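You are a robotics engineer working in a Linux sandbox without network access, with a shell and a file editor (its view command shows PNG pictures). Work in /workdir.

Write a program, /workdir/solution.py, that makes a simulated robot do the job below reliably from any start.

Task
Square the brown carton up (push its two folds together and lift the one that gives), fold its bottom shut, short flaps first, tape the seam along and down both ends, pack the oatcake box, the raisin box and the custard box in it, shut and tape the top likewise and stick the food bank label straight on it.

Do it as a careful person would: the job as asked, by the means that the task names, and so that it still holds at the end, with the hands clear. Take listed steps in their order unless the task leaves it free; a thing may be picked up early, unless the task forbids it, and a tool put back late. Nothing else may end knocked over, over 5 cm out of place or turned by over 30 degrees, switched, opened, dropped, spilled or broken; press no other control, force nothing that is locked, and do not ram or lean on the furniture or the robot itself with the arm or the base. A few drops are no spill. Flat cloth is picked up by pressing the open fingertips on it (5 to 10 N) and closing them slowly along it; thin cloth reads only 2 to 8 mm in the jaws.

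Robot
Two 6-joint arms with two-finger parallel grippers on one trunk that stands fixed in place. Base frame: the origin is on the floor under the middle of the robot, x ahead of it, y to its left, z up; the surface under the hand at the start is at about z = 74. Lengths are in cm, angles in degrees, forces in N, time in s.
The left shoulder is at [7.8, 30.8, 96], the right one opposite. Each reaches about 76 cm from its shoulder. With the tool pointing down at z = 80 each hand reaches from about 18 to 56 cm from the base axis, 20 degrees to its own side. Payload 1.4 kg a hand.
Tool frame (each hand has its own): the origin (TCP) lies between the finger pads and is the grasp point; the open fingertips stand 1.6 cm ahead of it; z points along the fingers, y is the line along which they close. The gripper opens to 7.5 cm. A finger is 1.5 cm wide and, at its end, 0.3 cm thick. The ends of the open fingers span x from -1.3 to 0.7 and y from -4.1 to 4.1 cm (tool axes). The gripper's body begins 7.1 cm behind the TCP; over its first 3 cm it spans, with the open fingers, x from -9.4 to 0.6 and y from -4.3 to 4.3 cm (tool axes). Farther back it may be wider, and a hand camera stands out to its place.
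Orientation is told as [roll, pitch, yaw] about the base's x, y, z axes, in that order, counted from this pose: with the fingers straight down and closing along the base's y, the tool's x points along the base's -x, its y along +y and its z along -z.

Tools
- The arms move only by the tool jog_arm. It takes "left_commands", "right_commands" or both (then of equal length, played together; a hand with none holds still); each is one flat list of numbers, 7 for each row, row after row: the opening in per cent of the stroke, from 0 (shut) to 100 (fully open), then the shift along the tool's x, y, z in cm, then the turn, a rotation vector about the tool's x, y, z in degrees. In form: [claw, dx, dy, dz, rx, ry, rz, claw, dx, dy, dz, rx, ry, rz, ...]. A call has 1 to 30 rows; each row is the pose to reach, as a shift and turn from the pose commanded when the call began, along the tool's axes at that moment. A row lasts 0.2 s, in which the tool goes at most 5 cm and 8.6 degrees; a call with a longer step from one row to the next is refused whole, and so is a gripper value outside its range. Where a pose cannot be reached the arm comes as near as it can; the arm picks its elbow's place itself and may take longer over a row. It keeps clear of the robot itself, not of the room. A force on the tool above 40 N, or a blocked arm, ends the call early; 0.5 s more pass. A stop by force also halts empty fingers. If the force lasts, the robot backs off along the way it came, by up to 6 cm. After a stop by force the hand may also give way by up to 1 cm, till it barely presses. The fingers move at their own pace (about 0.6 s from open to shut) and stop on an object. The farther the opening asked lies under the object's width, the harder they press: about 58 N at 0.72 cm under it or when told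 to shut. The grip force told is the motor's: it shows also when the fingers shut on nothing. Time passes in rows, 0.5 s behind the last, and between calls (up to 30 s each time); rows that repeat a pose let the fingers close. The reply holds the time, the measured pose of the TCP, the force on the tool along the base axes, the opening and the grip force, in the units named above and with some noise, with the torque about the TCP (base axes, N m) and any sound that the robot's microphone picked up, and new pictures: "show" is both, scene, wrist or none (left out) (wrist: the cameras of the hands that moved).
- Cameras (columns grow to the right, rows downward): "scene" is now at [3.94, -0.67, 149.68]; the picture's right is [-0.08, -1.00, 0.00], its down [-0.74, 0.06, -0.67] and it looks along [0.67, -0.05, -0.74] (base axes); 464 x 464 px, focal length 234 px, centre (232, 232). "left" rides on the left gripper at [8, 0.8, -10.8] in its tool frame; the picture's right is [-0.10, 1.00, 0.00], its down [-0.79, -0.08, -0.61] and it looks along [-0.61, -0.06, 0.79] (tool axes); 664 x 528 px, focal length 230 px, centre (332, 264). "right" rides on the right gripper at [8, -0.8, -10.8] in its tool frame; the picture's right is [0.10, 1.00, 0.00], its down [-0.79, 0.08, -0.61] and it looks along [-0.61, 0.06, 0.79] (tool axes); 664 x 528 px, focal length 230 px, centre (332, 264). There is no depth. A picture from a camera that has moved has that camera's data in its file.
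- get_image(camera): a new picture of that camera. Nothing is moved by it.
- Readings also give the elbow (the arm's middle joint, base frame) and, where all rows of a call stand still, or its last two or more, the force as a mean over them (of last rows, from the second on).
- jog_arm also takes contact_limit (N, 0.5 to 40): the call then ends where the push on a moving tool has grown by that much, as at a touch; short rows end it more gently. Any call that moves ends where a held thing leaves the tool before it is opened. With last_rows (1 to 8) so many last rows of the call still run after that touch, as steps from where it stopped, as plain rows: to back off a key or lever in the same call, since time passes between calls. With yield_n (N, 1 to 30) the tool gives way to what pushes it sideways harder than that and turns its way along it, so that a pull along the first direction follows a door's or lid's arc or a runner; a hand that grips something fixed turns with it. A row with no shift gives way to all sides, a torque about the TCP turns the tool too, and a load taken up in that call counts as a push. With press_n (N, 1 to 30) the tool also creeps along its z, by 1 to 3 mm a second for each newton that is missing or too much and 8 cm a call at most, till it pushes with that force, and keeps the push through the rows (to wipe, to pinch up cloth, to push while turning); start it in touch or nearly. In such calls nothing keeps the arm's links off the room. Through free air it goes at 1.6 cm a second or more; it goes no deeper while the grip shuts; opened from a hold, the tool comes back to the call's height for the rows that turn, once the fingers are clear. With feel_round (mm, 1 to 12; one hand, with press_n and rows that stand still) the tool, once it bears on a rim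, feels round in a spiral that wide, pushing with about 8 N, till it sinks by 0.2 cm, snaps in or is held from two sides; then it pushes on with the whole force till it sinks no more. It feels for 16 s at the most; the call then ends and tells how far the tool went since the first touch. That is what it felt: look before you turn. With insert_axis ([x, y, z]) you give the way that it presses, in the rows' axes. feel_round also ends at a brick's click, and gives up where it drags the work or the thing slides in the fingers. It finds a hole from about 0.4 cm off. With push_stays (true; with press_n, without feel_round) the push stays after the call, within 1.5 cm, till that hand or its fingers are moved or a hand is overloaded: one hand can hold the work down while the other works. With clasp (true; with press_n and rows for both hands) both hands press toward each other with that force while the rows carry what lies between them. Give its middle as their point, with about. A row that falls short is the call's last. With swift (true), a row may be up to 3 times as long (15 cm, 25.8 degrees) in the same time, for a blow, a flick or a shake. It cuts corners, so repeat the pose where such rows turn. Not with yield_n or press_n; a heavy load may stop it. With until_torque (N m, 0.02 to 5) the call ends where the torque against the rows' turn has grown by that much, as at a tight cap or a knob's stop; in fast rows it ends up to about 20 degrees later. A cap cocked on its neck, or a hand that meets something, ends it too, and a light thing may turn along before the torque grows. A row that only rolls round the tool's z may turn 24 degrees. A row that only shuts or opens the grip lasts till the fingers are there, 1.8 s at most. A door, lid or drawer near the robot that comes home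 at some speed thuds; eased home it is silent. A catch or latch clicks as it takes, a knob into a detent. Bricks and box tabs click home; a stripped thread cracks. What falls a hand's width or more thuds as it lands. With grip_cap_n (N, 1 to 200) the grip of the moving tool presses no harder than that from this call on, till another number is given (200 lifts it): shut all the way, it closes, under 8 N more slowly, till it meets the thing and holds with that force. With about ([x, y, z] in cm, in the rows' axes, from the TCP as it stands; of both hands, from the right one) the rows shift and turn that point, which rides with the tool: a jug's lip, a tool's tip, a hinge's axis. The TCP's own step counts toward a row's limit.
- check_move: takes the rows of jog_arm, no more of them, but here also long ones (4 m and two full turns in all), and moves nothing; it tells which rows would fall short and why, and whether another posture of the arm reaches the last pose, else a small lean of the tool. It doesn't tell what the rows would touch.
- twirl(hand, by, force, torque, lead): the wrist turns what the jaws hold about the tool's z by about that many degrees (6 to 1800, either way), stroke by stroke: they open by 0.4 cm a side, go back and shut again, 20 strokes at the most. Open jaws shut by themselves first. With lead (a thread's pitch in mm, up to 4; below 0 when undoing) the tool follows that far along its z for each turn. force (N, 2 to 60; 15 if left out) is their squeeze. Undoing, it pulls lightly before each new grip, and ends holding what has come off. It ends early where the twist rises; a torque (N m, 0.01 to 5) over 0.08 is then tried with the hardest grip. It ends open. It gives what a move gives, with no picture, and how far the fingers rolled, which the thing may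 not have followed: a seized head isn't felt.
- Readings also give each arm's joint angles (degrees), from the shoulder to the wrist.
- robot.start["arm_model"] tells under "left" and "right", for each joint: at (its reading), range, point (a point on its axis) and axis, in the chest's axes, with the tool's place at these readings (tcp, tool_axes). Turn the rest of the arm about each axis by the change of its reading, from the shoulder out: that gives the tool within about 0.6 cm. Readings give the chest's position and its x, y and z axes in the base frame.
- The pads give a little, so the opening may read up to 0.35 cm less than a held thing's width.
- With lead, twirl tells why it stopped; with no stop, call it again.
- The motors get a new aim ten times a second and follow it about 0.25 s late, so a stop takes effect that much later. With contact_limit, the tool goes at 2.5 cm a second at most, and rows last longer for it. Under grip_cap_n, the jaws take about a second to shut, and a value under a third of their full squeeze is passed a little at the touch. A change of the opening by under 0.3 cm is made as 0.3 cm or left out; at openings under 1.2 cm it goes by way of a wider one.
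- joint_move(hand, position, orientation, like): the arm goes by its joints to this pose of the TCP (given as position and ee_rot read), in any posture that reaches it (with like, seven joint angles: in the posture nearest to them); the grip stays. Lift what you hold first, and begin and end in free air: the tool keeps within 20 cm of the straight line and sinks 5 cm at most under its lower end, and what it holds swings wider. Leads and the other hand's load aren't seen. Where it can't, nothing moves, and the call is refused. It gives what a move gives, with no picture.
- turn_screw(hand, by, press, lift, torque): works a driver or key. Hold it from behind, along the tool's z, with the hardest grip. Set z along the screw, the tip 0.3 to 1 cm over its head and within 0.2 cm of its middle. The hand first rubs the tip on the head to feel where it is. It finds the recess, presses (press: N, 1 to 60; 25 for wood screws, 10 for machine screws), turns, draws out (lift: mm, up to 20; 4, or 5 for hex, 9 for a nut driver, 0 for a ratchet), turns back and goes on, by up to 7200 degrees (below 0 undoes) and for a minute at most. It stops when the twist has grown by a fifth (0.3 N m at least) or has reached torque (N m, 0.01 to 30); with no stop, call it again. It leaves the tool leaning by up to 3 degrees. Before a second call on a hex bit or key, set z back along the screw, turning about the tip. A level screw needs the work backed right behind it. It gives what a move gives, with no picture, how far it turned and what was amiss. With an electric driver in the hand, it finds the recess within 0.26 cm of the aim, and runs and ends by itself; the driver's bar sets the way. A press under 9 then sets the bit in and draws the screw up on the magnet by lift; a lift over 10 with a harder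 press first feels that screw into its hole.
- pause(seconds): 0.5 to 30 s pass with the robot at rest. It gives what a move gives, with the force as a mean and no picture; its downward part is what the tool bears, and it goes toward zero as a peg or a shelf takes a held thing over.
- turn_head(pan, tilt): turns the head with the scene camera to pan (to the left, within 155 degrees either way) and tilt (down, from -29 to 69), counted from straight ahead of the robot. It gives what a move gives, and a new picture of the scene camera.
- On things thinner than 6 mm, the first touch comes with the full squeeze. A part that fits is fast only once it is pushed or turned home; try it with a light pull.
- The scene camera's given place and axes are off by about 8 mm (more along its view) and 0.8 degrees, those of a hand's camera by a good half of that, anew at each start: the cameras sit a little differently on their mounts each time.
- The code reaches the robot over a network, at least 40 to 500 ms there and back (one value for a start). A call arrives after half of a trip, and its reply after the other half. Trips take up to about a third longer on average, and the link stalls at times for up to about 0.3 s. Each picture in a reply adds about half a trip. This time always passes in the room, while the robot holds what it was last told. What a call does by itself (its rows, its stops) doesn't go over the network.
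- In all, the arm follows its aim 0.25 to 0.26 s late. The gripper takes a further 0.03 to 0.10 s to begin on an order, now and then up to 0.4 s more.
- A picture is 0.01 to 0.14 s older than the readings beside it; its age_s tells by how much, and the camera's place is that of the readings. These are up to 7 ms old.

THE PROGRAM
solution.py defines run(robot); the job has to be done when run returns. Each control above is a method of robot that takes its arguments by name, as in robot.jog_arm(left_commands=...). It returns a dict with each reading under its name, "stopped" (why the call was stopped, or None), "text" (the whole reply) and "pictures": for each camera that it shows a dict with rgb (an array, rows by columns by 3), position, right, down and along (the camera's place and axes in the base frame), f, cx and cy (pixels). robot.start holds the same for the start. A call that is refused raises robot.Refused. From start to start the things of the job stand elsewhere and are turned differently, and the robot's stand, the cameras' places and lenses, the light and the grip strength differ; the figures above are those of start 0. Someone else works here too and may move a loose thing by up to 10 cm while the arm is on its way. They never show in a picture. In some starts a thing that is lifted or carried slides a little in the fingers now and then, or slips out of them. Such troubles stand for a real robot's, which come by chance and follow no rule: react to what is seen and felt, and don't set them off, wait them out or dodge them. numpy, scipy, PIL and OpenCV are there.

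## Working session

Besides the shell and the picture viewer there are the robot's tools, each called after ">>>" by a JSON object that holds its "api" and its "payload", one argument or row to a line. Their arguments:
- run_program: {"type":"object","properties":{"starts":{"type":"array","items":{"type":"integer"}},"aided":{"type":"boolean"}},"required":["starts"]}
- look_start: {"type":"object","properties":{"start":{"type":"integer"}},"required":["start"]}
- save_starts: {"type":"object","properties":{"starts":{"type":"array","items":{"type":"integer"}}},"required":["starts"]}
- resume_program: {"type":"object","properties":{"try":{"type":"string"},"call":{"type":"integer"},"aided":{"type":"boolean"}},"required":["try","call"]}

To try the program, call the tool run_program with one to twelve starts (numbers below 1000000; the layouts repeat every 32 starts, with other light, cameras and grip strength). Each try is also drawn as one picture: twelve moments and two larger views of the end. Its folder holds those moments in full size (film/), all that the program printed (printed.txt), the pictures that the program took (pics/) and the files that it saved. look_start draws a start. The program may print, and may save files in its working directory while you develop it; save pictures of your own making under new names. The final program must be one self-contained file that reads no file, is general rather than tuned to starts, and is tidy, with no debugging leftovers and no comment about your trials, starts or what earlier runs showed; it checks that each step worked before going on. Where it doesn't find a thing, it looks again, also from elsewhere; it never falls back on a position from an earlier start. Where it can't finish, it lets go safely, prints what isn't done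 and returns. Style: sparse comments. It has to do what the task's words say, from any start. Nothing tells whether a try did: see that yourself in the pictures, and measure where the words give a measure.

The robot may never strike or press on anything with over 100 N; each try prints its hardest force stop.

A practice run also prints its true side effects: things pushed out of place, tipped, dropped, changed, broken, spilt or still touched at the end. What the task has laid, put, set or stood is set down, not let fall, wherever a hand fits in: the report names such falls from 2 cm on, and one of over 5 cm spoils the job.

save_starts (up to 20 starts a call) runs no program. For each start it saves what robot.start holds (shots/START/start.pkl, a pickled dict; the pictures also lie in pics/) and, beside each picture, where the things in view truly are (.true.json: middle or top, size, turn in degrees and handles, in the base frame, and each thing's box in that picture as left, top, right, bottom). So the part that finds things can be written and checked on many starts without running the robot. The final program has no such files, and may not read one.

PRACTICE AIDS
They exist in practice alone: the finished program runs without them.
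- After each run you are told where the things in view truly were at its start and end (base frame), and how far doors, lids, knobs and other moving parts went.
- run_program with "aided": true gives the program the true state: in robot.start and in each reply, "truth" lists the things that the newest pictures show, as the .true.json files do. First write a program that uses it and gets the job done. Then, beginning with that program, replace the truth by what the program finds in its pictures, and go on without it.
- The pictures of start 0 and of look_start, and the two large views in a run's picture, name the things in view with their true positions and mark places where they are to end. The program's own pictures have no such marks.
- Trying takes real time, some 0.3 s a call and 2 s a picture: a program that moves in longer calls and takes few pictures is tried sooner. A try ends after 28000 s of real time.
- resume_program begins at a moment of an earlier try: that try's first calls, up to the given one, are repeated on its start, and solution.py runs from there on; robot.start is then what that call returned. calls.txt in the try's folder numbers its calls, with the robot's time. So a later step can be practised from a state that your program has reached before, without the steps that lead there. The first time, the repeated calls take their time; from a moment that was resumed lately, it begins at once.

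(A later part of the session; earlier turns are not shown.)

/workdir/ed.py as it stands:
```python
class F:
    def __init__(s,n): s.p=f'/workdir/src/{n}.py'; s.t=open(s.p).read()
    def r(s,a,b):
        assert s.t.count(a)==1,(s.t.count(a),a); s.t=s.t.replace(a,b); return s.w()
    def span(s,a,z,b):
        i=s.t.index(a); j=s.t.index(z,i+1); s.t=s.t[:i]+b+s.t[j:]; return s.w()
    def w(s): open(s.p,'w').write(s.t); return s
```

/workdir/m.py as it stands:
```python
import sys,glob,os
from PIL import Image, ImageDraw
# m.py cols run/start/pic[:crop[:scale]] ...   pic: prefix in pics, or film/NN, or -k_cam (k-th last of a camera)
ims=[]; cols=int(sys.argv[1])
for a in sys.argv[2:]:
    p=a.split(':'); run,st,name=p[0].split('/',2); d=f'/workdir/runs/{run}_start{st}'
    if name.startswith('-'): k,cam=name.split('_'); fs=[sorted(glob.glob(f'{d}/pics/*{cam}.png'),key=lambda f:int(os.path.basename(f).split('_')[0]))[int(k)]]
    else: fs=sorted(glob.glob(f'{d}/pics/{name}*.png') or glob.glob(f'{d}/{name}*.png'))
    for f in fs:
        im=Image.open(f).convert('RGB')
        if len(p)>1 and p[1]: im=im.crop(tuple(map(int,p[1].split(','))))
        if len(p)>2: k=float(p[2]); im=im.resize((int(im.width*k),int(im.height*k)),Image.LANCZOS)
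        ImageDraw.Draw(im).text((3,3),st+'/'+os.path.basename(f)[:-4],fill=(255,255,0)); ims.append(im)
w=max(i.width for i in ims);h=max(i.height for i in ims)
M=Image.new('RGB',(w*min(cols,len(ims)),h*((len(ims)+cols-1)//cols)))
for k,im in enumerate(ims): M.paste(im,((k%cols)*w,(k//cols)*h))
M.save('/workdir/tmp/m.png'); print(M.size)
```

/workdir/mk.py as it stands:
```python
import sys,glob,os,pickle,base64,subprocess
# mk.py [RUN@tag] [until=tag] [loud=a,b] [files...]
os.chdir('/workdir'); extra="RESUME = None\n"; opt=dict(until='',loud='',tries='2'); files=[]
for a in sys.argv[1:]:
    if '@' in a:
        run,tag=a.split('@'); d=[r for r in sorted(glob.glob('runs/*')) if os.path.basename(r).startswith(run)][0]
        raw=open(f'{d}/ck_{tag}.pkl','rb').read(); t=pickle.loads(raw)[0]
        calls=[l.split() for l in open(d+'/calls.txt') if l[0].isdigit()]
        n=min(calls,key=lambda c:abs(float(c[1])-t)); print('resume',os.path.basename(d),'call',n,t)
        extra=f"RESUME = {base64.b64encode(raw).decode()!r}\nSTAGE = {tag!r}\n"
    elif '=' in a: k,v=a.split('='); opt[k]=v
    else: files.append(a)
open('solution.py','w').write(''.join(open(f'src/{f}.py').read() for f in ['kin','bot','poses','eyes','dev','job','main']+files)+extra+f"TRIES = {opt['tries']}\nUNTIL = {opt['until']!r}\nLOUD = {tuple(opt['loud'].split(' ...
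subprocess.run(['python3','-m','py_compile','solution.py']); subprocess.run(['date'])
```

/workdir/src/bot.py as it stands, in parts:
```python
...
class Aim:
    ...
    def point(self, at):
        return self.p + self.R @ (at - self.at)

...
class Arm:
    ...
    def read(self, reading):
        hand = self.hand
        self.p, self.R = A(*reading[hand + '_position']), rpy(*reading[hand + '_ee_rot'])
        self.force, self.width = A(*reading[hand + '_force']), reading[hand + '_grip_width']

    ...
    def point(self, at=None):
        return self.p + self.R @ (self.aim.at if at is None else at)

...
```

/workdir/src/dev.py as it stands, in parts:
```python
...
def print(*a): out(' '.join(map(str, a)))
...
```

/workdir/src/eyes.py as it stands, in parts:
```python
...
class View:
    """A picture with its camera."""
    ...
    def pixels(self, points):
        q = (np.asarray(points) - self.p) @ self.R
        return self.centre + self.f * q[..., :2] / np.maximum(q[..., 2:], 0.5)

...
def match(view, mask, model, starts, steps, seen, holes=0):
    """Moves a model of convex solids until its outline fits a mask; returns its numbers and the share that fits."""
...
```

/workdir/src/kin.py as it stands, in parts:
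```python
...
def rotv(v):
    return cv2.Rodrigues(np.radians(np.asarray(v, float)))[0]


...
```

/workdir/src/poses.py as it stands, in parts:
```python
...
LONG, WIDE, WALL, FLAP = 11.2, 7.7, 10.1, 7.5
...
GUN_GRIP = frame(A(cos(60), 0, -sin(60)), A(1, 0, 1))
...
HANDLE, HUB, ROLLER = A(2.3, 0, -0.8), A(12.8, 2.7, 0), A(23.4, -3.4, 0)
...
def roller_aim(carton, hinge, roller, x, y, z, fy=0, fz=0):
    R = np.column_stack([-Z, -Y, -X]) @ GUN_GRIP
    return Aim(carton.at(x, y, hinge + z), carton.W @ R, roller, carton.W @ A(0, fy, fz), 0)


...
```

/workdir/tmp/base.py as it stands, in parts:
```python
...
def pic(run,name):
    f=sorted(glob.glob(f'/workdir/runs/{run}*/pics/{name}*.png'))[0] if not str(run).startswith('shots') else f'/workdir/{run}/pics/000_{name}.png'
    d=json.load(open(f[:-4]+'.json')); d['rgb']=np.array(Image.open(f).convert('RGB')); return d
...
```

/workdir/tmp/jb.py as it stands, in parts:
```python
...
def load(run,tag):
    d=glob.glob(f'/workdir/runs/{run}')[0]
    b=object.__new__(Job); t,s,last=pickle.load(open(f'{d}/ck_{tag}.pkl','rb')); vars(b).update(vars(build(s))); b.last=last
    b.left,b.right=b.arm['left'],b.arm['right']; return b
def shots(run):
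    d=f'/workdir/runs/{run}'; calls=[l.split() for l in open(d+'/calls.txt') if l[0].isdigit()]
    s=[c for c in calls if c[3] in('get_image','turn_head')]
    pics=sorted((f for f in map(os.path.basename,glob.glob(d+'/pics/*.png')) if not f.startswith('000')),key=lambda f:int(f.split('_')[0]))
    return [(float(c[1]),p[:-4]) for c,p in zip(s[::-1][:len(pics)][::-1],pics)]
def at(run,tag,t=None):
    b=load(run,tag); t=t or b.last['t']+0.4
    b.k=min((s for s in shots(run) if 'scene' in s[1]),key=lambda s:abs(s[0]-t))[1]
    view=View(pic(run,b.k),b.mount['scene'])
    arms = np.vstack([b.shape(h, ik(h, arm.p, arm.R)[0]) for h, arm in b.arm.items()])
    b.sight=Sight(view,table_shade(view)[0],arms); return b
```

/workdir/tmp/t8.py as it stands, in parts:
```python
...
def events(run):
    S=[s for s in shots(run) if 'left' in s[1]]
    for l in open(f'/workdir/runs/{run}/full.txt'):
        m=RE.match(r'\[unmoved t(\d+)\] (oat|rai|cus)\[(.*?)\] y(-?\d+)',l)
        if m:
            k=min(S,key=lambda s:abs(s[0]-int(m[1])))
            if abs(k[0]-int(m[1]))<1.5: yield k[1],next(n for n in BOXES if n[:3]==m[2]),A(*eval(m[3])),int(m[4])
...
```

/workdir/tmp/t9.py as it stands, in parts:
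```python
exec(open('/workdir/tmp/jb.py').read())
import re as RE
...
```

View /workdir/tmp/m.png

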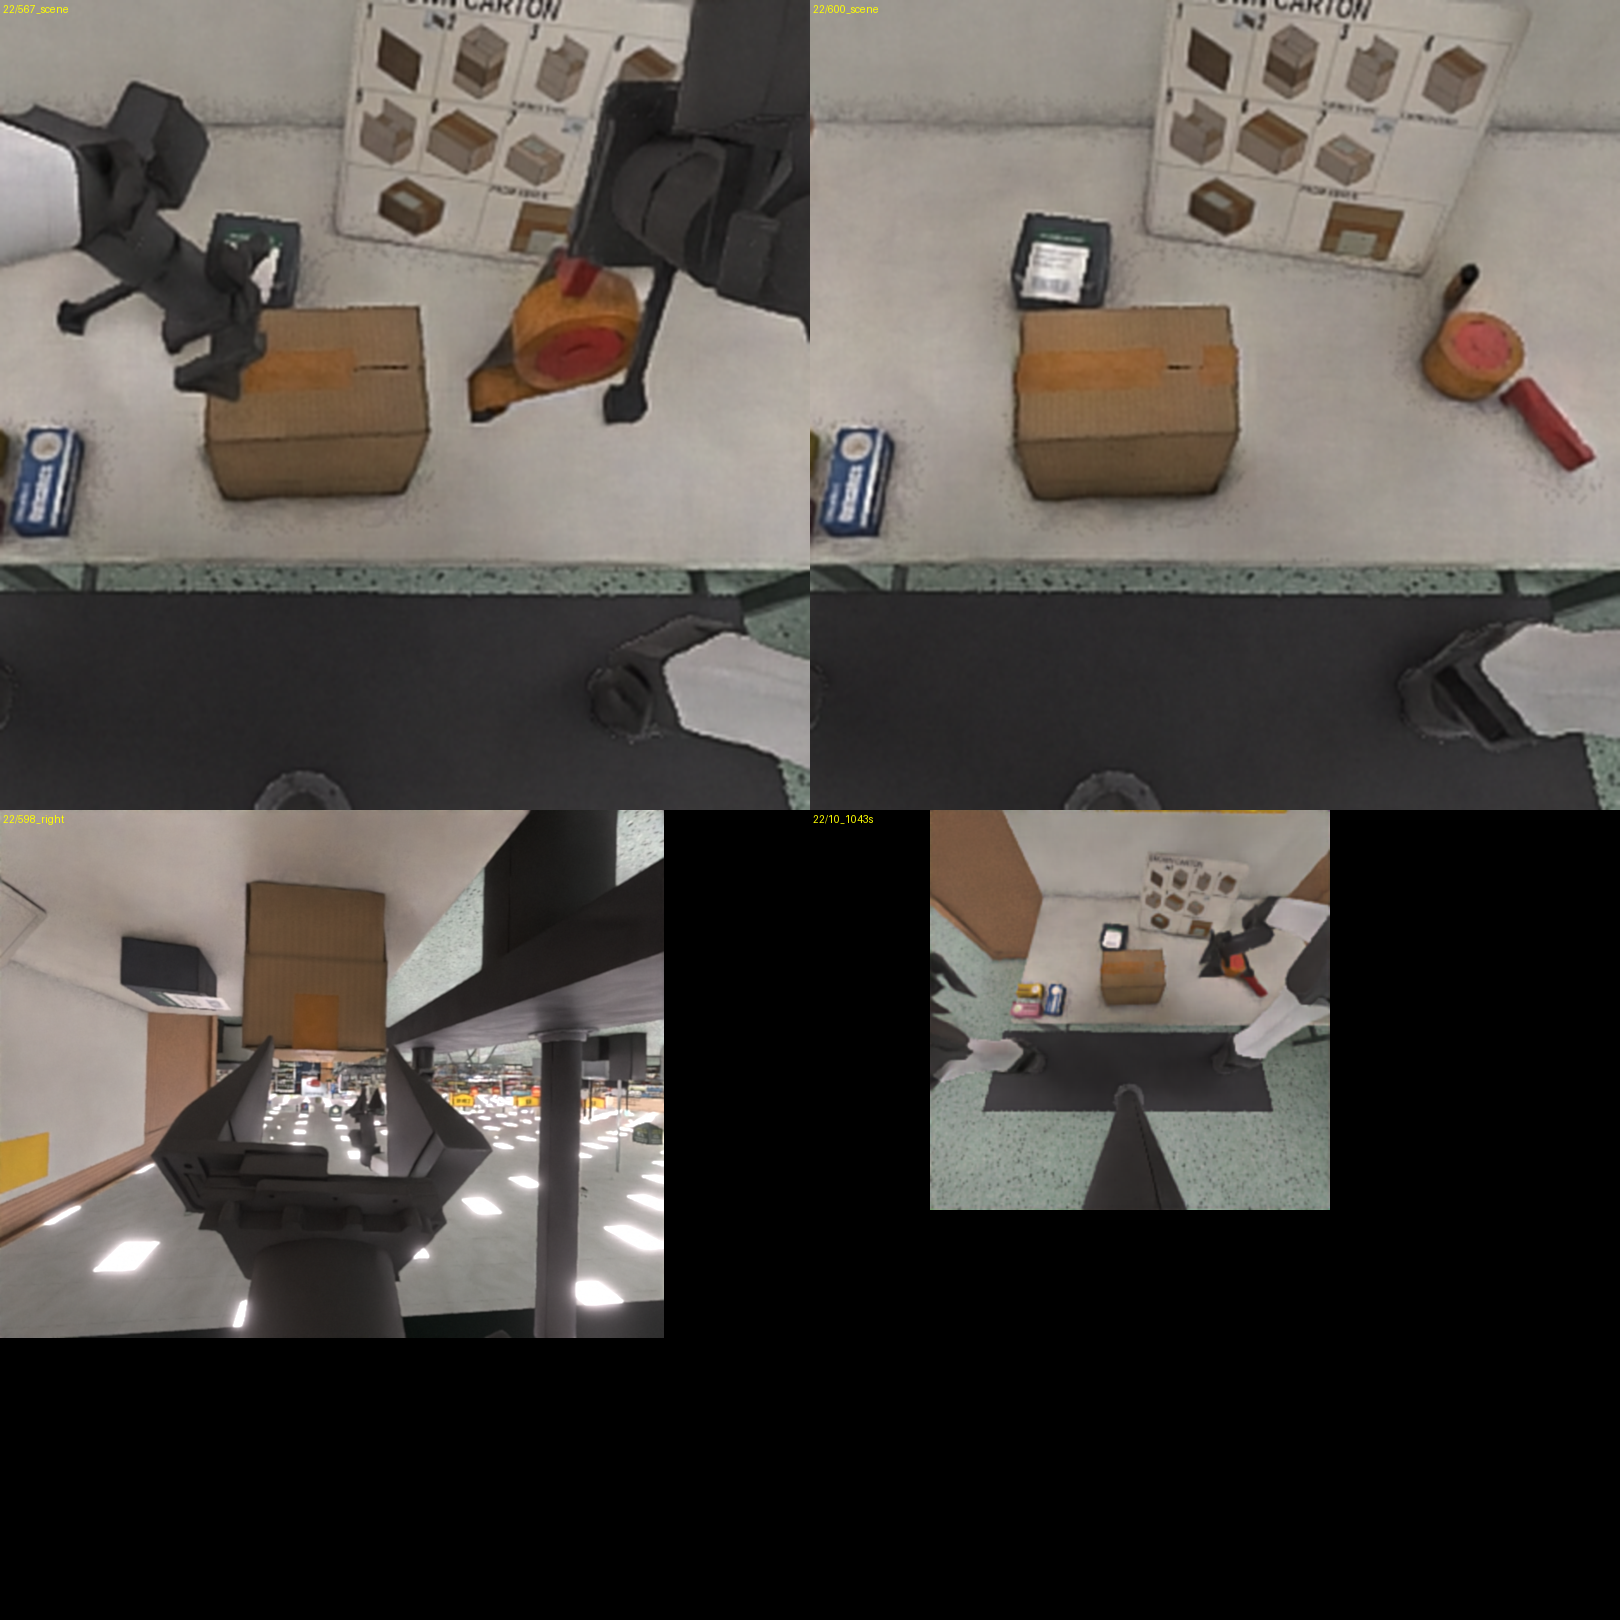

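```bash
cd /workdir && python3 -c "
import json,glob
f=glob.glob('shots/22/pics/*scene*.true.json')[0]
d=json.load(open(f))
for t in (d if isinstance(d,list) else d.get('things',d)):
    if 'gun' in t['name'] or 'label' in t['name']: print(t)
"; cat src/eyes.py | head -c 26000
```

```text
{'name': 'food bank label', 'centre': [60.3, 7.9, 81.5], 'size': [7.6, 11.4, 0.0], 'yaw': -98.0, 'tilt': 0, 'foot_top_z': [81.4, 81.6], 'box': [190, 182, 210, 204]}
{'name': 'label feeder', 'centre': [62.9, 7.6, 77.7], 'size': [12.0, 11.8, 7.5], 'yaw': -98.0, 'tilt': 0, 'foot_top_z': [74.0, 81.5], 'box': [185, 178, 217, 209]}
{'name': 'red tape gun', 'centre': [48.8, -49.7, 76.9], 'size': [30.7, 12.5, 5.8], 'yaw': 3.0, 'tilt': 0, 'foot_top_z': [74.0, 79.8], 'handles': [[39.6, -51.9, 76.9]], 'box': [319, 182, 363, 247]}


# ---------------------------------------------------------------- vision

PLATE_EDGES = 16.35, -8.2, 44.1, 85
KERNEL = np.ones((5, 5), np.uint8)


class View:
    """A picture with its camera."""

    def __init__(self, picture, mount=(0, 0, 0, 0, 0, 0)):
        self.rgb = np.asarray(picture['rgb'], np.float32)
        R = Rot.from_matrix(np.column_stack([picture[k] for k in ('right', 'down', 'along')])).as_matrix()
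        self.R, self.p = R @ rotv(mount[3:]), A(*picture['position']) + R @ A(*mount[:3])
        self.f, self.centre = picture['f'], A(picture['cx'], picture['cy']) - 0.5

    def pixels(self, points):
        q = (np.asarray(points) - self.p) @ self.R
        return self.centre + self.f * q[..., :2] / np.maximum(q[..., 2:], 0.5)

    def onto(self, pixels, z):
        """Where the rays through these pixels meet a level."""
        d = (np.asarray(pixels) - self.centre) / self.f
        d = np.concatenate([d, np.ones_like(d[..., :1])], -1) @ self.R.T
        return self.p + d * (z - self.p[2]) / np.minimum(d[..., 2:], -0.01)


def sample(image, pixels):
    grid = np.float32(pixels).reshape(len(pixels), -1, 2)
    return cv2.remap(image, grid, None, cv2.INTER_LINEAR, borderMode=cv2.BORDER_REPLICATE).reshape(pixels.shape[:-1] + image.shape[2:])


def grid(xs, ys, z):
    return np.stack(np.meshgrid(xs, ys, [z], indexing='ij'), -1)[:, :, 0]


def find_mount(picture):
    """How the scene camera sits off its given pose, from the edges of the robot's own dark base plate."""
    front, back, side, level = PLATE_EDGES
    edges = [(A(front, y, level), X) for y in np.arange(-38, 39, 1.5)]
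    edges += [(A(back, s * y, level), -X) for y in np.arange(14, 39, 1.0) for s in (1, -1)]
    edges += [(A(x, s * side, level), Y * s) for x in np.r_[-6.5:0:0.4, 13.8:15.3:0.3] for s in (1, -1)]
    points, outward = np.array(edges).transpose(1, 0, 2)
    mount, t = np.zeros(6), np.linspace(-1, 1, 81)
    for reach in (3.5, 1.6, 1.2):
        view = View(picture, mount)
        pixels = view.pixels(points[:, None] + outward[:, None] * t[:, None] * reach)
        grey = sample(view.rgb.mean(2), pixels)
        dark, light = np.median(grey[:, :15], 1), np.percentile(grey[:, -25:], 60, 1)
        k = (grey > (dark + light)[:, None] / 2).argmax(1)
        good = (light > dark * 1.5) & (dark < np.median(dark) * 1.4) & (k > 5)
        found = pixels[np.arange(len(k)), k][good]

        def misfit(m):
            off = ((View(picture, m).onto(found, level) - points[good]) * outward[good]).sum(1)
            return np.r_[off / (1 + np.abs(off) * 4) ** 0.5 / 0.6, m / A(0.5, 0.5, 1.2, 0.6, 0.6, 0.6)]

        mount = least_squares(misfit, mount).x
    return mount


def table_shade(view):
    """The table's own colour as it drifts across the picture, and on the whole."""
    h, w = view.rgb.shape[:2]
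    pixels = view.pixels(grid(np.arange(22, 78, 1.5), np.arange(-70, 46, 1.5), TABLE)).reshape(-1, 2)
    pixels = pixels[((pixels > 0) & (pixels < (w - 1, h - 1))).all(1)]
    colour = np.log(sample(cv2.blur(view.rgb, (3, 3)), pixels) + 1)
    low, high = pixels.min(0), pixels.max(0)

    def terms(p):
        u, v = np.moveaxis((np.clip(p, low, high) - low) / (high - low) - 0.5, -1, 0)
        return np.stack([u * 0 + 1, u, v, u * u, u * v, v * v], -1)

    white = np.median(colour[colour[:, 2] >= np.percentile(colour[:, 2], 60)], 0)
    colour -= white
    k, M = np.zeros((6, 3)), terms(pixels)
    for limit in (0.2, 0.12, 0.07, 0.05):
        off = colour - M @ k
        good = (np.abs(off.mean(1)) < limit * 1.5) & (np.ptp(off, axis=1) < limit * 0.7)
        k = np.linalg.solve(M[good].T @ M[good] + np.diag([0.1, 0.3, 0.3, 0.6, 0.6, 0.6]), M[good].T @ colour[good])
    return np.exp(white + terms(np.stack(np.meshgrid(np.arange(w), np.arange(h)), -1)) @ k), np.exp(white + colour[good].mean(0))


def ramp(v, low, high):
    return np.clip((v - low) / (high - low), 0, 1)


def colours(shade):
    """How much each pixel looks like each of the job's materials, from 0 to 1."""
    r, g, b = np.moveaxis(shade, -1, 0)
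    total = r + g + b + 0.25
    red, yellow = (r - g) / total, (g - b) / total
    warm = ramp(red + yellow, 0.02, 0.115) * ramp(yellow - 0.25 * red, -0.01, 0.015)
    raisin = ramp(yellow - red, 0.04, 0.1) * ramp(yellow, 0.04, 0.09)
    return {'oatcake box': ramp(-red - yellow, 0.03, 0.11) * ramp(-yellow, 0.01, 0.04),
            'raisin box': raisin,
            'custard box': ramp(red, 0.02, 0.07) * ramp(-yellow - 0.1 * red, -0.005, 0.012),
            'red': ramp(red - yellow, 0.07, 0.16) * ramp(yellow + 0.12 * red, -0.005, 0.012),
            'card': warm * (1 - raisin),
            'warmth': red + yellow,
            'light': r + g + b,
            'dark': ramp(total, 3, 1.4) * ramp(red + yellow, 0.04, 0.02),
            'table': ramp(total, 2.5, 2.9) * ramp(np.abs(red) + np.abs(yellow), 0.04, 0.025) * ramp(red, -0.02, -0.008)}


def blobs(mask, join=1):
    """The pixels of each patch in a mask, largest first."""
    solid = np.uint8(mask > 0.5)
    count, labels = cv2.connectedComponents(cv2.dilate(solid, np.ones((join, join), np.uint8)))
    return sorted((np.argwhere((labels == i) & (solid > 0))[:, ::-1] for i in range(1, count)), key=len, reverse=True)


def fingers(shade):
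    return np.uint8((shade.max(2) < 0.5) & (np.abs(colours(shade)['warmth'] - 0.01) < 0.075))


def find_hand_mount(picture, white, arm):
    """How a hand's camera sits off its given place, from the tips of the open fingers."""
    view = View(picture)
    dark = cv2.medianBlur(fingers(cv2.blur(view.rgb, (3, 3)) / np.float32(white)), 5)
    tips, found = [arm.point(A(0.15, s * 4, 1.6)) for s in (1, -1)], []
    for u, v in np.int32(view.pixels(tips)):
        pixels = max(blobs(dark[v - 22:v + 45, u - 30:u + 30]), key=len, default=np.zeros((1, 2)))
        found.append(pixels[pixels[:, 1] < pixels[:, 1].min() + 3].mean(0) + (u - 30, v - 22))
    fit = least_squares(lambda m: np.r_[(View(picture, (*m, 0, 0, 0)).pixels(tips) - found).ravel(), m * 2], np.zeros(3))
    return np.r_[fit.x * (fit.cost < 25), 0, 0, 0]


def paint(shape, outlines, zoom=1, holes=0):
    """Fills the hulls of some sets of pixels; the last ones may be holes."""
    canvas = np.zeros(shape[:2], np.uint8)
    for i, pixels in enumerate(outlines):
        points = np.int32(np.clip((np.asarray(pixels) + 0.5) * zoom - 0.5, -9e3, 9e3) * 16)
        cv2.fillConvexPoly(canvas, cv2.convexHull(points), int(i < len(outlines) - holes), shift=4)
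    return canvas


def match(view, mask, model, starts, steps, seen, holes=0):
    """Moves a model of convex solids until its outline fits a mask; returns its numbers and the share that fits."""
    pixels = np.vstack([view.pixels(solid) for start in starts for solid in model(*start)])
    margin = max(np.ptp(pixels, axis=0).max() * 0.3, 8)
    low = np.int32(np.clip(pixels.min(0) - margin, 0, A(*mask.shape[::-1]) - 2))
    high = np.int32(np.maximum(pixels.max(0) + margin, low + 2))
    window = np.s_[low[1]:high[1], low[0]:high[0]]
    zoom = int(np.clip(380 / (high - low).max(), 1, 6))
    gain = (2 * mask[window] - 1) * seen[window]
    gain = cv2.resize(cv2.GaussianBlur(np.float32(gain), (0, 0), 0.9), None, fx=zoom, fy=zoom)

    def cover(numbers):
        return paint(gain.shape, [view.pixels(solid) - low for solid in model(*numbers)], zoom, holes)

    def score(numbers):
        canvas = cover(numbers)
        return cv2.mean(gain, canvas)[0] * cv2.countNonZero(canvas)

    def climb(numbers, sizes):
        best = score(numbers)
        for size in sizes:
            for _ in range(12):
                moves = [numbers + s * size * step for step in np.diag(steps) for s in (1, -1)]
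                moves += [(a + b) - numbers for a, b in combinations(sorted(moves, key=score)[-3:], 2)]
                top, move = max(((score(m), m) for m in moves), key=lambda m: m[0])
                if top <= best:
                    break
                best, numbers = top, move
        return best, numbers

    rough = sorted((A(*start) for start in starts), key=score)[-3:]
    numbers = climb(max((climb(start, (1, 0.5)) for start in rough), key=lambda m: m[0])[1], (0.25, 0.12, 0.06))[1]
    inside, patch = cover(numbers) > 0, gain > 0
    return numbers, (inside & patch).sum() / max((inside & (gain < 0) | patch).sum(), 1)


def filled(mask, pixels):
    """A patch with its print and its holes filled in."""
    hull = paint(mask.shape, [pixels])
    return np.maximum(mask * cv2.dilate(hull, np.ones((3, 3), np.uint8)), cv2.erode(hull, np.ones((3, 3), np.uint8)))


def cuboid(size):
    return lambda x, y, yaw: [Block((x, y, TABLE), yaw, size - A(0.5, 0.5, 0)).corners()]


def drum(gun, radius, levels):
    return [gun.at(HUB[0] + radius * cos(a), HUB[1] + radius * sin(a), z) for a in range(0, 360, 30) for z in levels]


def red_parts(x, y, yaw):
    gun = Gun((x, y, TABLE), yaw)
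    return [drum(gun, 3.7, [5.6]), Block(gun.at(0.4, 0, 1.6), yaw, (12.4, 2.1, 2.6)).corners()]


def feeder_parts(x, y, yaw):
    """The feeder's body, and the white part of the label on it."""
    label = Block((x, y, TABLE), yaw, LABEL)
    return [Block(label.at(2.6), yaw, FEEDER).corners(), Block(label.at(-1.1, 0, 7.5), yaw, (9.2, 7.6, 0)).corners()]


def tube_parts(x, y, yaw, angle):
    tube, angle = Block((x, y, TABLE), yaw, TUBE), max(angle, 15)
    return [[tube.at(u, v - up * cos(angle), up * sin(angle) + 0.4 * (up > 0)) for u in (-12.3, 12.3) for v in (-11.1, 11.1) for up in (0, 15.2)]]


class Form:
    """A state of the carton: its size, and a model of its outline with the numbers to try."""

    def __init__(self, size, model=None, turns=range(-90, 90, 15), more=((),)):
        self.size, self.model, self.turns, self.more = size, model or cuboid(size), turns, more


def standing(hinge, short=90, near=90, far=90):
    """The carton on end, with its upper flaps folded by so many degrees."""
    def parts(x, y, yaw):
        body = Block((x, y, TABLE), wrap(yaw, 180), (2 * WIDE - 0.1, 2 * LONG - 0.1, hinge + 0.2))
        flaps = [[body.at(s * (WIDE - r * sin(a)), v, hinge + r * cos(a)) for v in (-11, 11) for r in (0, FLAP)] for s, a in ((1, far), (-1, near))]
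        flaps += [[body.at(u, s * (LONG - r * sin(short)), hinge + r * cos(short)) for u in (-7.5, 7.5) for r in (0, 7)] for s in (1, -1)]
        return [body.corners(), *flaps]

    return Form(A(2 * WIDE + 0.4, 2 * LONG + 0.4, hinge + max(FLAP * cos(min(near, far)), 0.3)), parts)


FLAT_FORM, LYING_FORM = Form(FLAT, cuboid(FLAT - (0.1, 0.4, 0.3))), Form(LYING, turns=range(-45, 46, 15))
TUBE_FORM = Form(TUBE, tube_parts, range(-30, 31, 15), [(a,) for a in (30, 60, 90)])


def unfolded(carton, form):
    """The outline that a flat or opened carton has when flat, and how far its wall stands up."""
    return (carton, 0) if form is FLAT_FORM else (Block(carton.at(0, -7.6), carton.yaw, FLAT), carton.angle)


class Sight:
    """What one picture shows of the job's things; the finders give None for what they can't make out."""

    def __init__(self, view, white, arms=()):
        self.view, self.shade = view, view.rgb / np.float32(white)
        self.mask = colours(self.shade)
        self.seen = np.ones(view.rgb.shape[:2], np.uint8)
        for *centre, radius in arms:
            depth = (A(*centre) - view.p) @ view.R[:, 2]
            if depth > radius:
                cv2.circle(self.seen, tuple(map(int, view.pixels(A(*centre)))), int(view.f * (radius + 0.7) / depth + 1), 0, -1)

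    def area(self, points):
        return paint(self.seen.shape, [self.view.pixels(points)])

    def share(self, kind, points):
        return sample(self.mask[kind], self.view.pixels(np.array(points)))

    def patches(self, kind, region, least, join=0.3, seen=1):
        """Patches of a material within a region, at least so many square cm large."""
        def scale(p):
            return max((p - self.view.p) @ self.view.R[:, 2], 5) / self.view.f

        found = blobs(self.mask[kind] * self.area(region.corners()) * self.seen * seen, int(join / scale(region.foot)) + 1)
        return [p for p in found if len(p) * scale(self.view.onto(p.mean(0), TABLE + 3)) ** 2 > least]

    def table(self):
        """The table's front and left edge."""
        xs, ys = np.arange(45, 15, -0.25), np.arange(38, 75, 0.25)
        front = cv2.blur(self.share('table', grid(xs, np.arange(-55, 44, 0.25), TABLE)), (48, 3))
        edge = xs[np.argmin(front.max(1) > 0.8)] + 0.6
        side = self.share('table', grid(np.arange(edge + 3, edge + 45), ys, TABLE))
        return edge, ys[np.argmin(side.mean(0) > 0.35)] - 0.3

    def box(self, name, region):
        """From close by, the box's size in the picture also tells its distance."""
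        def model(x, y, yaw, nearer):
            return [Block((x, y, TABLE) + unit(ray) * nearer, yaw, BOXES[name] - A(1, 1, 0) * (0.2 if close else 0.5)).corners()]

        for pixels in self.patches(name, region, 10, 2)[:2]:
            middle = self.view.onto(pixels.mean(0), TABLE + 2.5)
            ray = self.view.p - middle
            close = norm(ray) < 25
            starts = [(*(middle - unit(ray) * back)[:2], yaw, 0) for yaw in range(0, 180, 15) for back in (0, 2.5, 5)[:1 + 2 * close]]
            numbers, fit = match(self.view, filled(self.mask[name], pixels), model, starts, (0.6, 0.6, 8, close), self.seen)
            if fit > 0.7:
                return Block((*model(*numbers)[0].mean(0)[:2], TABLE), wrap(numbers[2], 180), BOXES[name])
        return None

    def gun(self, region):
        patches = self.patches('red', region, 5)[:3]
        places = [self.view.onto(p.mean(0), TABLE + 4.5) for p in patches]
        starts = [(*a[:2], heading(b - a) - 12) for a, b in permutations(places, 2)]
        starts += [(*(a - rotv(Z * yaw) @ X * 6)[:2], yaw) for a in places for yaw in range(-180, 180, 20)]
        if starts:
            mask = self.mask['red'] * cv2.dilate(paint(self.seen.shape, patches), KERNEL)
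            (x, y, yaw), fit = match(self.view, mask, red_parts, starts, (1, 1, 5), self.seen)
            if fit > 0.65:
                return Gun((x, y, TABLE), wrap(yaw))
        return None

    def label(self, region):
        """The label on its feeder."""
        seen = self.seen * (self.mask['card'] < 0.5)
        for pixels in self.patches('dark', region, 50, 0.8)[:3]:
            x, y, _ = self.view.onto(pixels.mean(0), TABLE + 4)
            starts = [(x - 2, y, a) for a in range(-60, 61, 15)]
            mask = self.mask['dark'] * cv2.dilate(paint(seen.shape, [pixels]), KERNEL)
            (x, y, yaw), fit = match(self.view, mask, feeder_parts, starts, (1, 1, 8), seen, 1)
            white = self.area(feeder_parts(x, y, yaw)[1])
            if fit > 0.6 and cv2.mean(seen, white)[0] > 0.7 and cv2.mean(mask, white * seen)[0] < 0.4:
                return Block((x, y, TABLE), yaw, LABEL)
        return None

    def card(self, region, gun, form, guess=None):
        """The carton in a given form, with how well that fits; what the gun's roll covers is left out."""
        seen = self.seen * (1 - self.area(drum(gun, 6.2, (0, 5.8)))) if gun else self.seen
        patches = self.patches('card', region, 60, 0.3, seen)
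        if not patches:
            return None
        x, y, _ = guess.foot if guess else self.view.onto(patches[0].mean(0), TABLE + form.size[2] / 2)
        near = self.area(Block((x, y, TABLE), 0, (46, 54, form.size[2])).corners())
        mask = cv2.morphologyEx(self.mask['card'] * near, cv2.MORPH_CLOSE, KERNEL)
        places = [(x, y, guess.yaw)] if guess else [(x + u, y + v, yaw) for yaw in form.turns for u, v in ((-2, 0), (1, 0), (0, 4), (0, -4))]
        starts = [(*place, *more) for place in places for more in form.more]
        numbers = match(self.view, mask, form.model, starts, (1.5, 1.5, 6, 6)[:len(starts[0])], seen)[0]
        outline = paint(seen.shape, [self.view.pixels(part) for part in form.model(*numbers)])
        patch = np.zeros_like(seen)
        patch[tuple(patches[0].T[::-1])] = 1
        agreed = outline * np.maximum(cv2.dilate(np.uint8(mask > 0.5), KERNEL[:3, :3]), cv2.erode(outline, KERNEL, iterations=2))
        carton = Block((*numbers[:2], TABLE), wrap(numbers[2], 180), form.size)
        carton.angle, carton.fit = numbers[-1], (agreed * seen).sum() / max((np.maximum(patch, outline) * seen).sum(), 1)
        return carton

    def open_above(self, carton):
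        """Whether the carton's dim inside shows at its top rather than at its near side."""
        x, _, z = carton.size
        faces = [[[carton.at(*point) for point in ((t * x / 2, y, z), (-x / 2, y, z * (1 + t) / 2))] for t in (-0.5, 0, 0.5)] for y in range(-7, 8)]
        top, near = np.median(self.share('light', faces), (0, 1))
        return top < near

    def near_flap(self, carton, hinge):
        """How far the near flap is folded, from how much it hides of the gap between the short ones."""
        angles = range(-10, 46, 5)
        edge = [[carton.at(FLAP * sin(a) - WIDE, y, hinge + FLAP * cos(a)) for y in (-1.5, 0, 1.5)] for a in angles]
        light = np.median(self.share('light', edge) * (self.share('card', edge) > 0.5), 1)
        return angles[np.argmin([*(light[1:] > 0.7 * light[0]), False])]

    def tape(self, points, bare):
        """Which points look browner than the bare card does."""
        return self.share('warmth', points) > max(np.median(self.share('warmth', bare)), 0.08) * 1.24

    def taped(self, carton, height, side):
        """The share of one half of the seam that has tape on both its sides."""
        def strip(*xs):
            return [[carton.at(x, side * y, height) for x in xs] for y in np.arange(0.3, 10.1, 0.5)]

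        return np.all([self.tape(strip(0.8 * s, 1.1 * s, 1.4 * s), strip(-5.5, 5.5)).any(1) for s in (1, -1)], 0).mean()

    def tape_down(self, carton, hinge):
        """How far the tape reaches down the right end wall."""
        def strip(*xs):
            return [[carton.at(x, -LONG, hinge + z) for x in xs] for z in np.arange(1, -6, -0.2)]

        return (self.tape(strip(*np.arange(-6, 6, 0.2)), strip(-5.5, 5.5)[15:]).sum(1) * 0.2 > 3).sum() * 0.2

    def roller(self, guess):
        """The middle of the roller, from the strip of tape that runs over it."""
        xs, ys = np.arange(-6, 6, 0.15), np.arange(4.5, -4.5, -0.15)
        strip = self.share('card', grid(xs, ys, 1.4) + guess)
        wide = strip.sum(0) * 0.15 > 2.5
        k = np.argmax(wide[1:] > wide[:-1]) + 1
        run = strip[:, k + 3:k + 9].mean(1) if 1 < k < len(ys) - 9 else xs * 0
        if not 3.5 < run.sum() * 0.15 < 7:
            return None
        return guess + A(xs @ run / run.sum(), ys[k] - 1.8, 0)

    def label_end(self, guess, side):
        """The free end of the held label, against the card below it; the hand is on the given side."""
        xs, ys = np.arange(-6, 6, 0.15), np.arange(-4, 4, 0.15)
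        paper = 1 - self.share('card', [[guess.at(x, side * y) for y in ys] for x in xs])
        k = np.argmax(paper.sum(0) * 0.15 > 4.5)
        run = paper[:, k + 2:k + 6].mean(1) if 0 < k < len(ys) - 9 else xs * 0
        if not 6 < run.sum() * 0.15 < 9.5:
            return None
        middle = xs @ run / run.sum() - 0.5
        rows = np.abs(xs - middle) < 3.1
        slope, y = np.polyfit(xs[rows] - middle, side * (ys[k + 8] - paper[rows, :k + 8].sum(1) * 0.15), 1)
        return Block(guess.at(middle, y), guess.yaw + heading((1, slope)), LABEL)

    def stuck_label(self, carton, place):
        def model(x, y, yaw):
            return [Block((x, y, place.foot[2]), yaw, (LABEL[1], LABEL[0], 0)).corners()]

        top = self.area(Block(place.foot, place.yaw, (2 * WIDE - 1, 2 * LONG - 1.6, 0)).corners())
        (x, y, yaw), fit = match(self.view, 1 - self.mask['card'], model, [(*place.foot[:2], place.yaw)], (0.6, 0.6, 4), top)
        return Block((x, y, place.foot[2]), yaw, LABEL) if fit > 0.65 else None
```

```bash
cd /workdir && cat > src/x1.py <<'EOF'

_note = note
def note(b, tag, *more):
    if tag in ('roller', 'roll'):
        T = {t['name']: t for t in b.last.get('truth', [])}; g = T.get('red tape gun')
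        if g: more = (*more, {k: g[k] for k in ('centre', 'yaw', 'tilt', 'foot_top_z', 'handles') if k in g})
    _note(b, tag, *more)
EOF
python3 - <<'EOF'
from ed import F
F('poses').r("""def roller_aim(carton, hinge, roller, x, y, z, fy=0, fz=0):
    R = np.column_stack([-Z, -Y, -X]) @ GUN_GRIP
""","""def roller_aim(carton, hinge, roller, sway, x, y, z, fy=0, fz=0):
    R = rotv(Y * sway) @ np.column_stack([-Z, -Y, -X]) @ GUN_GRIP
""")
F('job').r("roller_aim(carton, self.hinge, roller, 0.6","roller_aim(carton, self.hinge, roller, sway, 0.6")
F('job').r("        roller = GUN_GRIP.T @ (ROLLER - HANDLE)\n","        roller, sway = GUN_GRIP.T @ (ROLLER - HANDLE), 0\n")
F('job').r("        roller = self.right.R.T @ (seen - self.right.p)\n","        roller, sway = self.right.R.T @ (seen - self.right.p), 2.4 * (seen - self.right.point(roller))[0]\n")
EOF
python3 mk.py 119_start22@tape1 until=tape2 loud=roller,roll,taped tries=1 x1
```

```text
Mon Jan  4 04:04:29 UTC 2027
resume 119_start22 call ['459', '876.6', 's', 'jog_arm'] 876.6
```

>>> {"api": "resume_program", "payload": {
  "try": "119_start22",
  "call": 459,
  "aided": true
}}

```text
start 22: the program ran to its end; ended at 1051 s after 82 calls; force stops 0; side effects: none; picture: runs/121_start22/film.png
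truly, at the start (base frame, cm): brown carton middle [47.8, -13.4, 74.2], turned -80.0 degrees; oatcake box middle [30.9, 8.1, 76.0], turned -90.0 degrees; brown carton inside top [43.4, -14.2, 81.8], turned -80.0 degrees; raisin box middle [39.5, 11.1, 75.8], turned -74.0 degrees; custard box middle [50.5, 16.2, 76.1], turned 100.0 degrees; food bank label middle [60.3, 7.9, 81.5], turned -98.0 degrees; brown carton front bottom flap middle [39.1, -14.9, 74.2], turned to 0.0 degrees (shut 90.0, open 0.0); brown carton left bottom flap middle [38.9, -11.4, 74.8], turned to 0.0 degrees (shut 90.0, open 0.0); brown carton back bottom flap middle [41.7, -29.7, 75.1], turned to 0.0 degrees (shut 90.0, open 0.0); brown carton left wall middle [47.2, -9.9, 74.8], turned to 2.0 degrees (shut 90.0, open 0.0); brown carton back wall middle [50.4, -28.2, 75.1], turned to 178.0 degrees (shut 90.0, open 0.0); brown carton left top flap middle [55.6, -8.5, 74.8], turned to 0.0 degrees (shut 90.0, open 0.0); brown carton front top flap middle [56.6, -11.9, 74.2], turned to 0.0 degrees (shut 90.0, open 0.0); brown carton back top flap middle [59.2, -26.6, 75.1], turned to 0.0 degrees (shut 90.0, open 0.0); label feeder middle [62.9, 7.6, 77.7], turned -98.0 degrees; red tape gun middle [48.8, -49.7, 76.9], turned 3.0 degrees
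truly, at the end (base frame, cm): oatcake box middle [32.3, 31.6, 76.0], turned -1.0 degrees; raisin box middle [36.5, 43.4, 75.8], turned -91.0 degrees; custard box middle [27.5, 42.7, 76.1], turned 88.0 degrees; red tape gun middle [48.5, -50.0, 76.9], turned 26.0 degrees
truly, parts that move: brown carton front bottom flap turns from 90 (shut) to 0 (open) degrees: 0 at the start, 0 to 90.4 on the way, 90.3 at the end; brown carton left bottom flap turns from 90 (shut) to 0 (open) degrees: 0 at the start, 0 to 93.6 on the way, 93.5 at the end; brown carton back bottom flap turns from 90 (shut) to 0 (open) degrees: 0 at the start, 0 to 90.5 on the way, 90.5 at the end; brown carton left wall turns from 90 (shut) to 0 (open) degrees: 2 at the start, 2 to 87.5 on the way, 87.4 at the end; brown carton back wall turns from 90 (shut) to 0 (open) degrees: 178 at the start, 92.5 to 178 on the way, 92.6 at the end; brown carton left top flap turns from 90 (shut) to 0 (open) degrees: 0 at the start, 0 to 0 on the way, -0 at the end; brown carton front top flap turns from 90 (shut) to 0 (open) degrees: 0 at the start, -1.9 to 1.9 on the way, -0.9 at the end; brown carton back top flap turns from 90 (shut) to 0 (open) degrees: 0 at the start, 0 to 8.2 on the way, 6.5 at the end
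w': -51.0, 'tilt': 93, 'foot_top_z': [82.5, 114.3], 'handles': [[39.0, -15.4, 107.6]]} Le[-0.7 0. -0.5] Re[-0.2 -1.5 -0.5] btf=8 lbf=94
[roll t993] -12.40 -6.50 6.50 0 [-0.2 -11.7 -6.7] {'centre': [39.7, -18.2, 98.4], 'yaw': -35.0, 'tilt': 93, 'foot_top_z': [82.6, 114.1], 'handles': [[39.2, -16.1, 107.6]]} Le[-0.7 -0.2 -0.4] Re[-0.2 0.7 -0.2] btf=8 lbf=94
[roll t994] -11.70 -6.50 6.50 0 [-0.2 -11.6 -6.7] {'centre': [39.5, -18.0, 98.5], 'yaw': -42.0, 'tilt': 93, 'foot_top_z': [82.7, 114.3], 'handles': [[39.0, -15.8, 107.7]]} Le[-0.7 -0.2 -0.5] Re[-0.2 0.1 -0.2] btf=8 lbf=94
[roll t997] -11.70 -0.60 6.50 0 [-0.4 -11.6 -1. ] {'centre': [39.4, -17.9, 104.2], 'yaw': -46.0, 'tilt': 93, 'foot_top_z': [88.3, 120.0], 'handles': [[38.9, -15.6, 113.4]]} Le[-0.7 -0.2 -0.5] Re[-0.3 0.1 -0.4] btf=8 lbf=94
[roll t998] -12.40 0.20 2.50 0 [0.1 -12.1  0.3] {'centre': [39.7, -18.2, 105.5], 'yaw': -29.0, 'tilt': 94, 'foot_top_z': [89.7, 121.2], 'handles': [[39.1, -16.1, 114.7]]} Le[-0.7 -0.1 -0.5] Re[0.2 0.3 0.2] btf=8 lbf=94
[roll t999] -12.40 0.80 2.50 0 [0.4 -11.9  1.2] {'centre': [39.8, -18.2, 106.3], 'yaw': -20.0, 'tilt': 95, 'foot_top_z': [90.6, 122.0], 'handles': [[39.1, -16.2, 115.6]]} Le[-0.6 -0.1 -0.5] Re[0.4 0.5 0.4] btf=8 lbf=94
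[roll t1000] -12.40 1.40 2.50 0 [0.6 -9.5 2.5] {'centre': [40.0, -16.4, 107.2], 'yaw': 26.0, 'tilt': 95, 'foot_top_z': [91.4, 123.0], 'handles': [[39.2, -15.1, 116.6]]} Le[-0.6 -0.1 -0.5] Re[0.5 2.9 1.1] btf=8 lbf=94
[roll t1002] -9.60 2.20 0 -2 [-0.1 -9.1 2.1] {'centre': [39.5, -15.0, 107.4], 'yaw': -22.0, 'tilt': 94, 'foot_top_z': [91.7, 123.1], 'handles': [[38.9, -13.0, 116.7]]} Le[-0.6 0. -0.5] Re[-0.1 0.5 -0. ] btf=8 lbf=94
[roll t1004] -10.00 2.00 0 -7.50 [-0.2 -9.5 2. ] {'centre': [39.5, -15.2, 107.3], 'yaw': -15.0, 'tilt': 94, 'foot_top_z': [91.7, 122.9], 'handles': [[38.9, -13.3, 116.6]]} Le[-0.6 0. -0.5] Re[-0.2 0.5 -0. ] btf=8 lbf=94
[roll t1005] -10.00 1.90 0 -7.50 [-0.1 -9.6 2. ] {'centre': [39.5, -15.3, 107.3], 'yaw': -13.0, 'tilt': 94, 'foot_top_z': [91.7, 122.9], 'handles': [[38.9, -13.4, 116.6]]} Le[-0.6 0. -0.5] Re[-0.1 0.4 0.1] btf=8 lbf=94
[roll t1009] 2.00 2.20 0.90 -7.50 [-0.6 2.3 1.9] {'centre': [39.0, -3.5, 107.4], 'yaw': -23.0, 'tilt': 95, 'foot_top_z': [91.7, 123.1], 'handles': [[38.3, -1.5, 116.7]]} Le[-0.6 -0. -0.5] Re[-0.4 0.3 -0.3] btf=8 lbf=94
[taped t1046] 0.40 4.00 lw=87
tape_end: the tape does not cover the seam and the end
TROUBLE tape2 the tape does not cover the seam and the end 1046.1
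END tape2 1046.1
```

```bash
cd /workdir && grep -n "roller\|carton t" runs/121_start22/full.txt | cut -c1-260; ls runs/121_start22/pics | grep png | tail -6; python3 m.py 2 121/22/-3_scene:180,130,300,240:5 120/22/600:180,130,300,240:5
```

```text
3:[carton t877] [38.6 -1.4] 1.50 h18.0 a2 fit0.99 
8:[carton t902] [39.4 -0.9] 47.60 h18.0 a48 fit0.99 
13:[carton t926] [39.7 -0.7] -48.40 h18.0 a-48 fit0.99 lw=87
18:[carton t949] [39. -1.1] 1.10 h18.0 a1 fit1.00 lw=87
24:[roller t984] [-1.8 -0.9 0. ] {'centre': [39.0, -23.8, 102.2], 'yaw': -123.0, 'tilt': 89, 'foot_top_z': [86.7, 117.7], 'handles': [[39.1, -21.8, 111.5]]} Le[-0.6 0. -0.4] Re[0.2 0. 0.2] btf=8 lbf=94
41:[carton t1046] [38.9 -1.1] 1.10 h18.0 a1 fit0.99 lw=87
556_right.png
568_scene.png
594_right.png
596_scene.png
597_scene.png
598_scene.png
(1200, 550)
```

View /workdir/tmp/m.png

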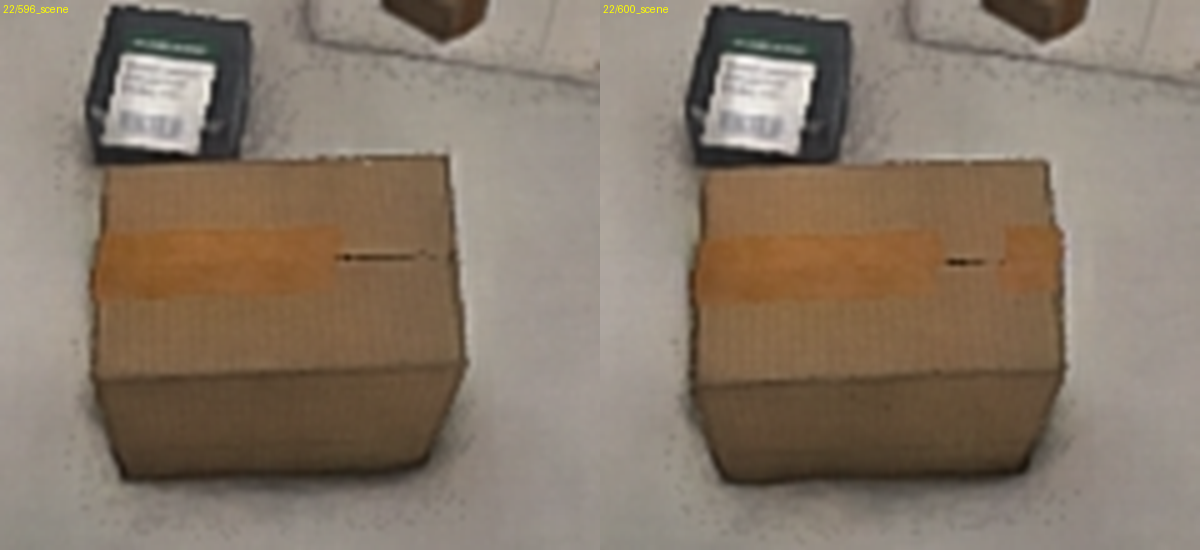

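```bash
cd /workdir && cat tmp/jb.py; head -5 runs/119_start1/calls.txt; cat runs/119_start1/pics/$(ls runs/119_start1/pics | grep json | sed -n 20p)
```

```text
exec(open('/workdir/tmp/base.py').read())
os.chdir('/workdir/tmp')
exec(open('/workdir/src/dev.py').read()); exec(open('/workdir/src/job.py').read()); print=_print
def load(run,tag):
    d=glob.glob(f'/workdir/runs/{run}')[0]
    b=object.__new__(Job); t,s,last=pickle.load(open(f'{d}/ck_{tag}.pkl','rb')); vars(b).update(vars(build(s))); b.last=last
    b.left,b.right=b.arm['left'],b.arm['right']; return b
def shots(run):
    d=f'/workdir/runs/{run}'; calls=[l.split() for l in open(d+'/calls.txt') if l[0].isdigit()]
    s=[c for c in calls if c[3] in('get_image','turn_head')]
    pics=sorted((f for f in map(os.path.basename,glob.glob(d+'/pics/*.png')) if not f.startswith('000')),key=lambda f:int(f.split('_')[0]))
    return [(float(c[1]),p[:-4]) for c,p in zip(s[::-1][:len(pics)][::-1],pics)]
def at(run,tag,t=None):
    b=load(run,tag); t=t or b.last['t']+0.4
    b.k=min((s for s in shots(run) if 'scene' in s[1]),key=lambda s:abs(s[0]-t))[1]
    view=View(pic(run,b.k),b.mount['scene'])
    arms = np.vstack([b.shape(h, ik(h, arm.p, arm.R)[0]) for h, arm in b.arm.items()])
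    b.sight=Sight(view,table_shade(view)[0],arms); return b
1 2.4 s jog_arm
2 3.8 s turn_head
3 4.2 s get_image
4 4.6 s get_image
5 5.3 s get_image
{"position": [1.37, -0.0, 147.04], "right": [-0.0012, -1.0, 0.0], "down": [-0.9321, 0.0011, -0.3622], "along": [0.3622, -0.0004, -0.9321], "f": 191.4, "cx": 232.0, "cy": 232.0, "age_s": 0.035}
```

```bash
cd /workdir && cat > tmp/rol.py <<'EOF'
exec(open('/workdir/tmp/jb.py').read())
tiles=[]
for run in ['119_start22','119_start12','119_start17','119_start25','119_start1','119_start20','119_start2','119_start9']:
    b=load(run,'long1'); S=shots(run)
    ts=[(float(re.match(r'\[roller t(\d+)',l)[1]),l.split('Le')[0]) for l in open(f'/workdir/runs/{run}/full.txt') if l.startswith('[roller')]
    for t,l in ts[:1]:
        tt,k=min(S,key=lambda s:abs(s[0]-t))
        if abs(tt-t)>2: print(run,'no pic',t,tt); t,l=ts[-1]; tt,k=min(S,key=lambda s:abs(s[0]-t))
        v=View(pic(run,k),b.mount['scene']); c=b.things['carton']
        u,w=np.int32(v.pixels(c.at(0,-LONG-6,15)))
        im=cv2.resize(np.uint8(v.rgb[w-45:w+25,u-25:u+55]),None,fx=5,fy=5,interpolation=cv2.INTER_CUBIC)
        cv2.putText(im,run[4:]+l[7:],(2,14),0,0.5,(255,255,0)); tiles.append(im)
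cv2.imwrite('/workdir/tmp/m.png',np.vstack([np.hstack(tiles[:4]),np.hstack(tiles[4:])])[...,::-1])
EOF
python3 tmp/rol.py
```

```text
(no output)
```

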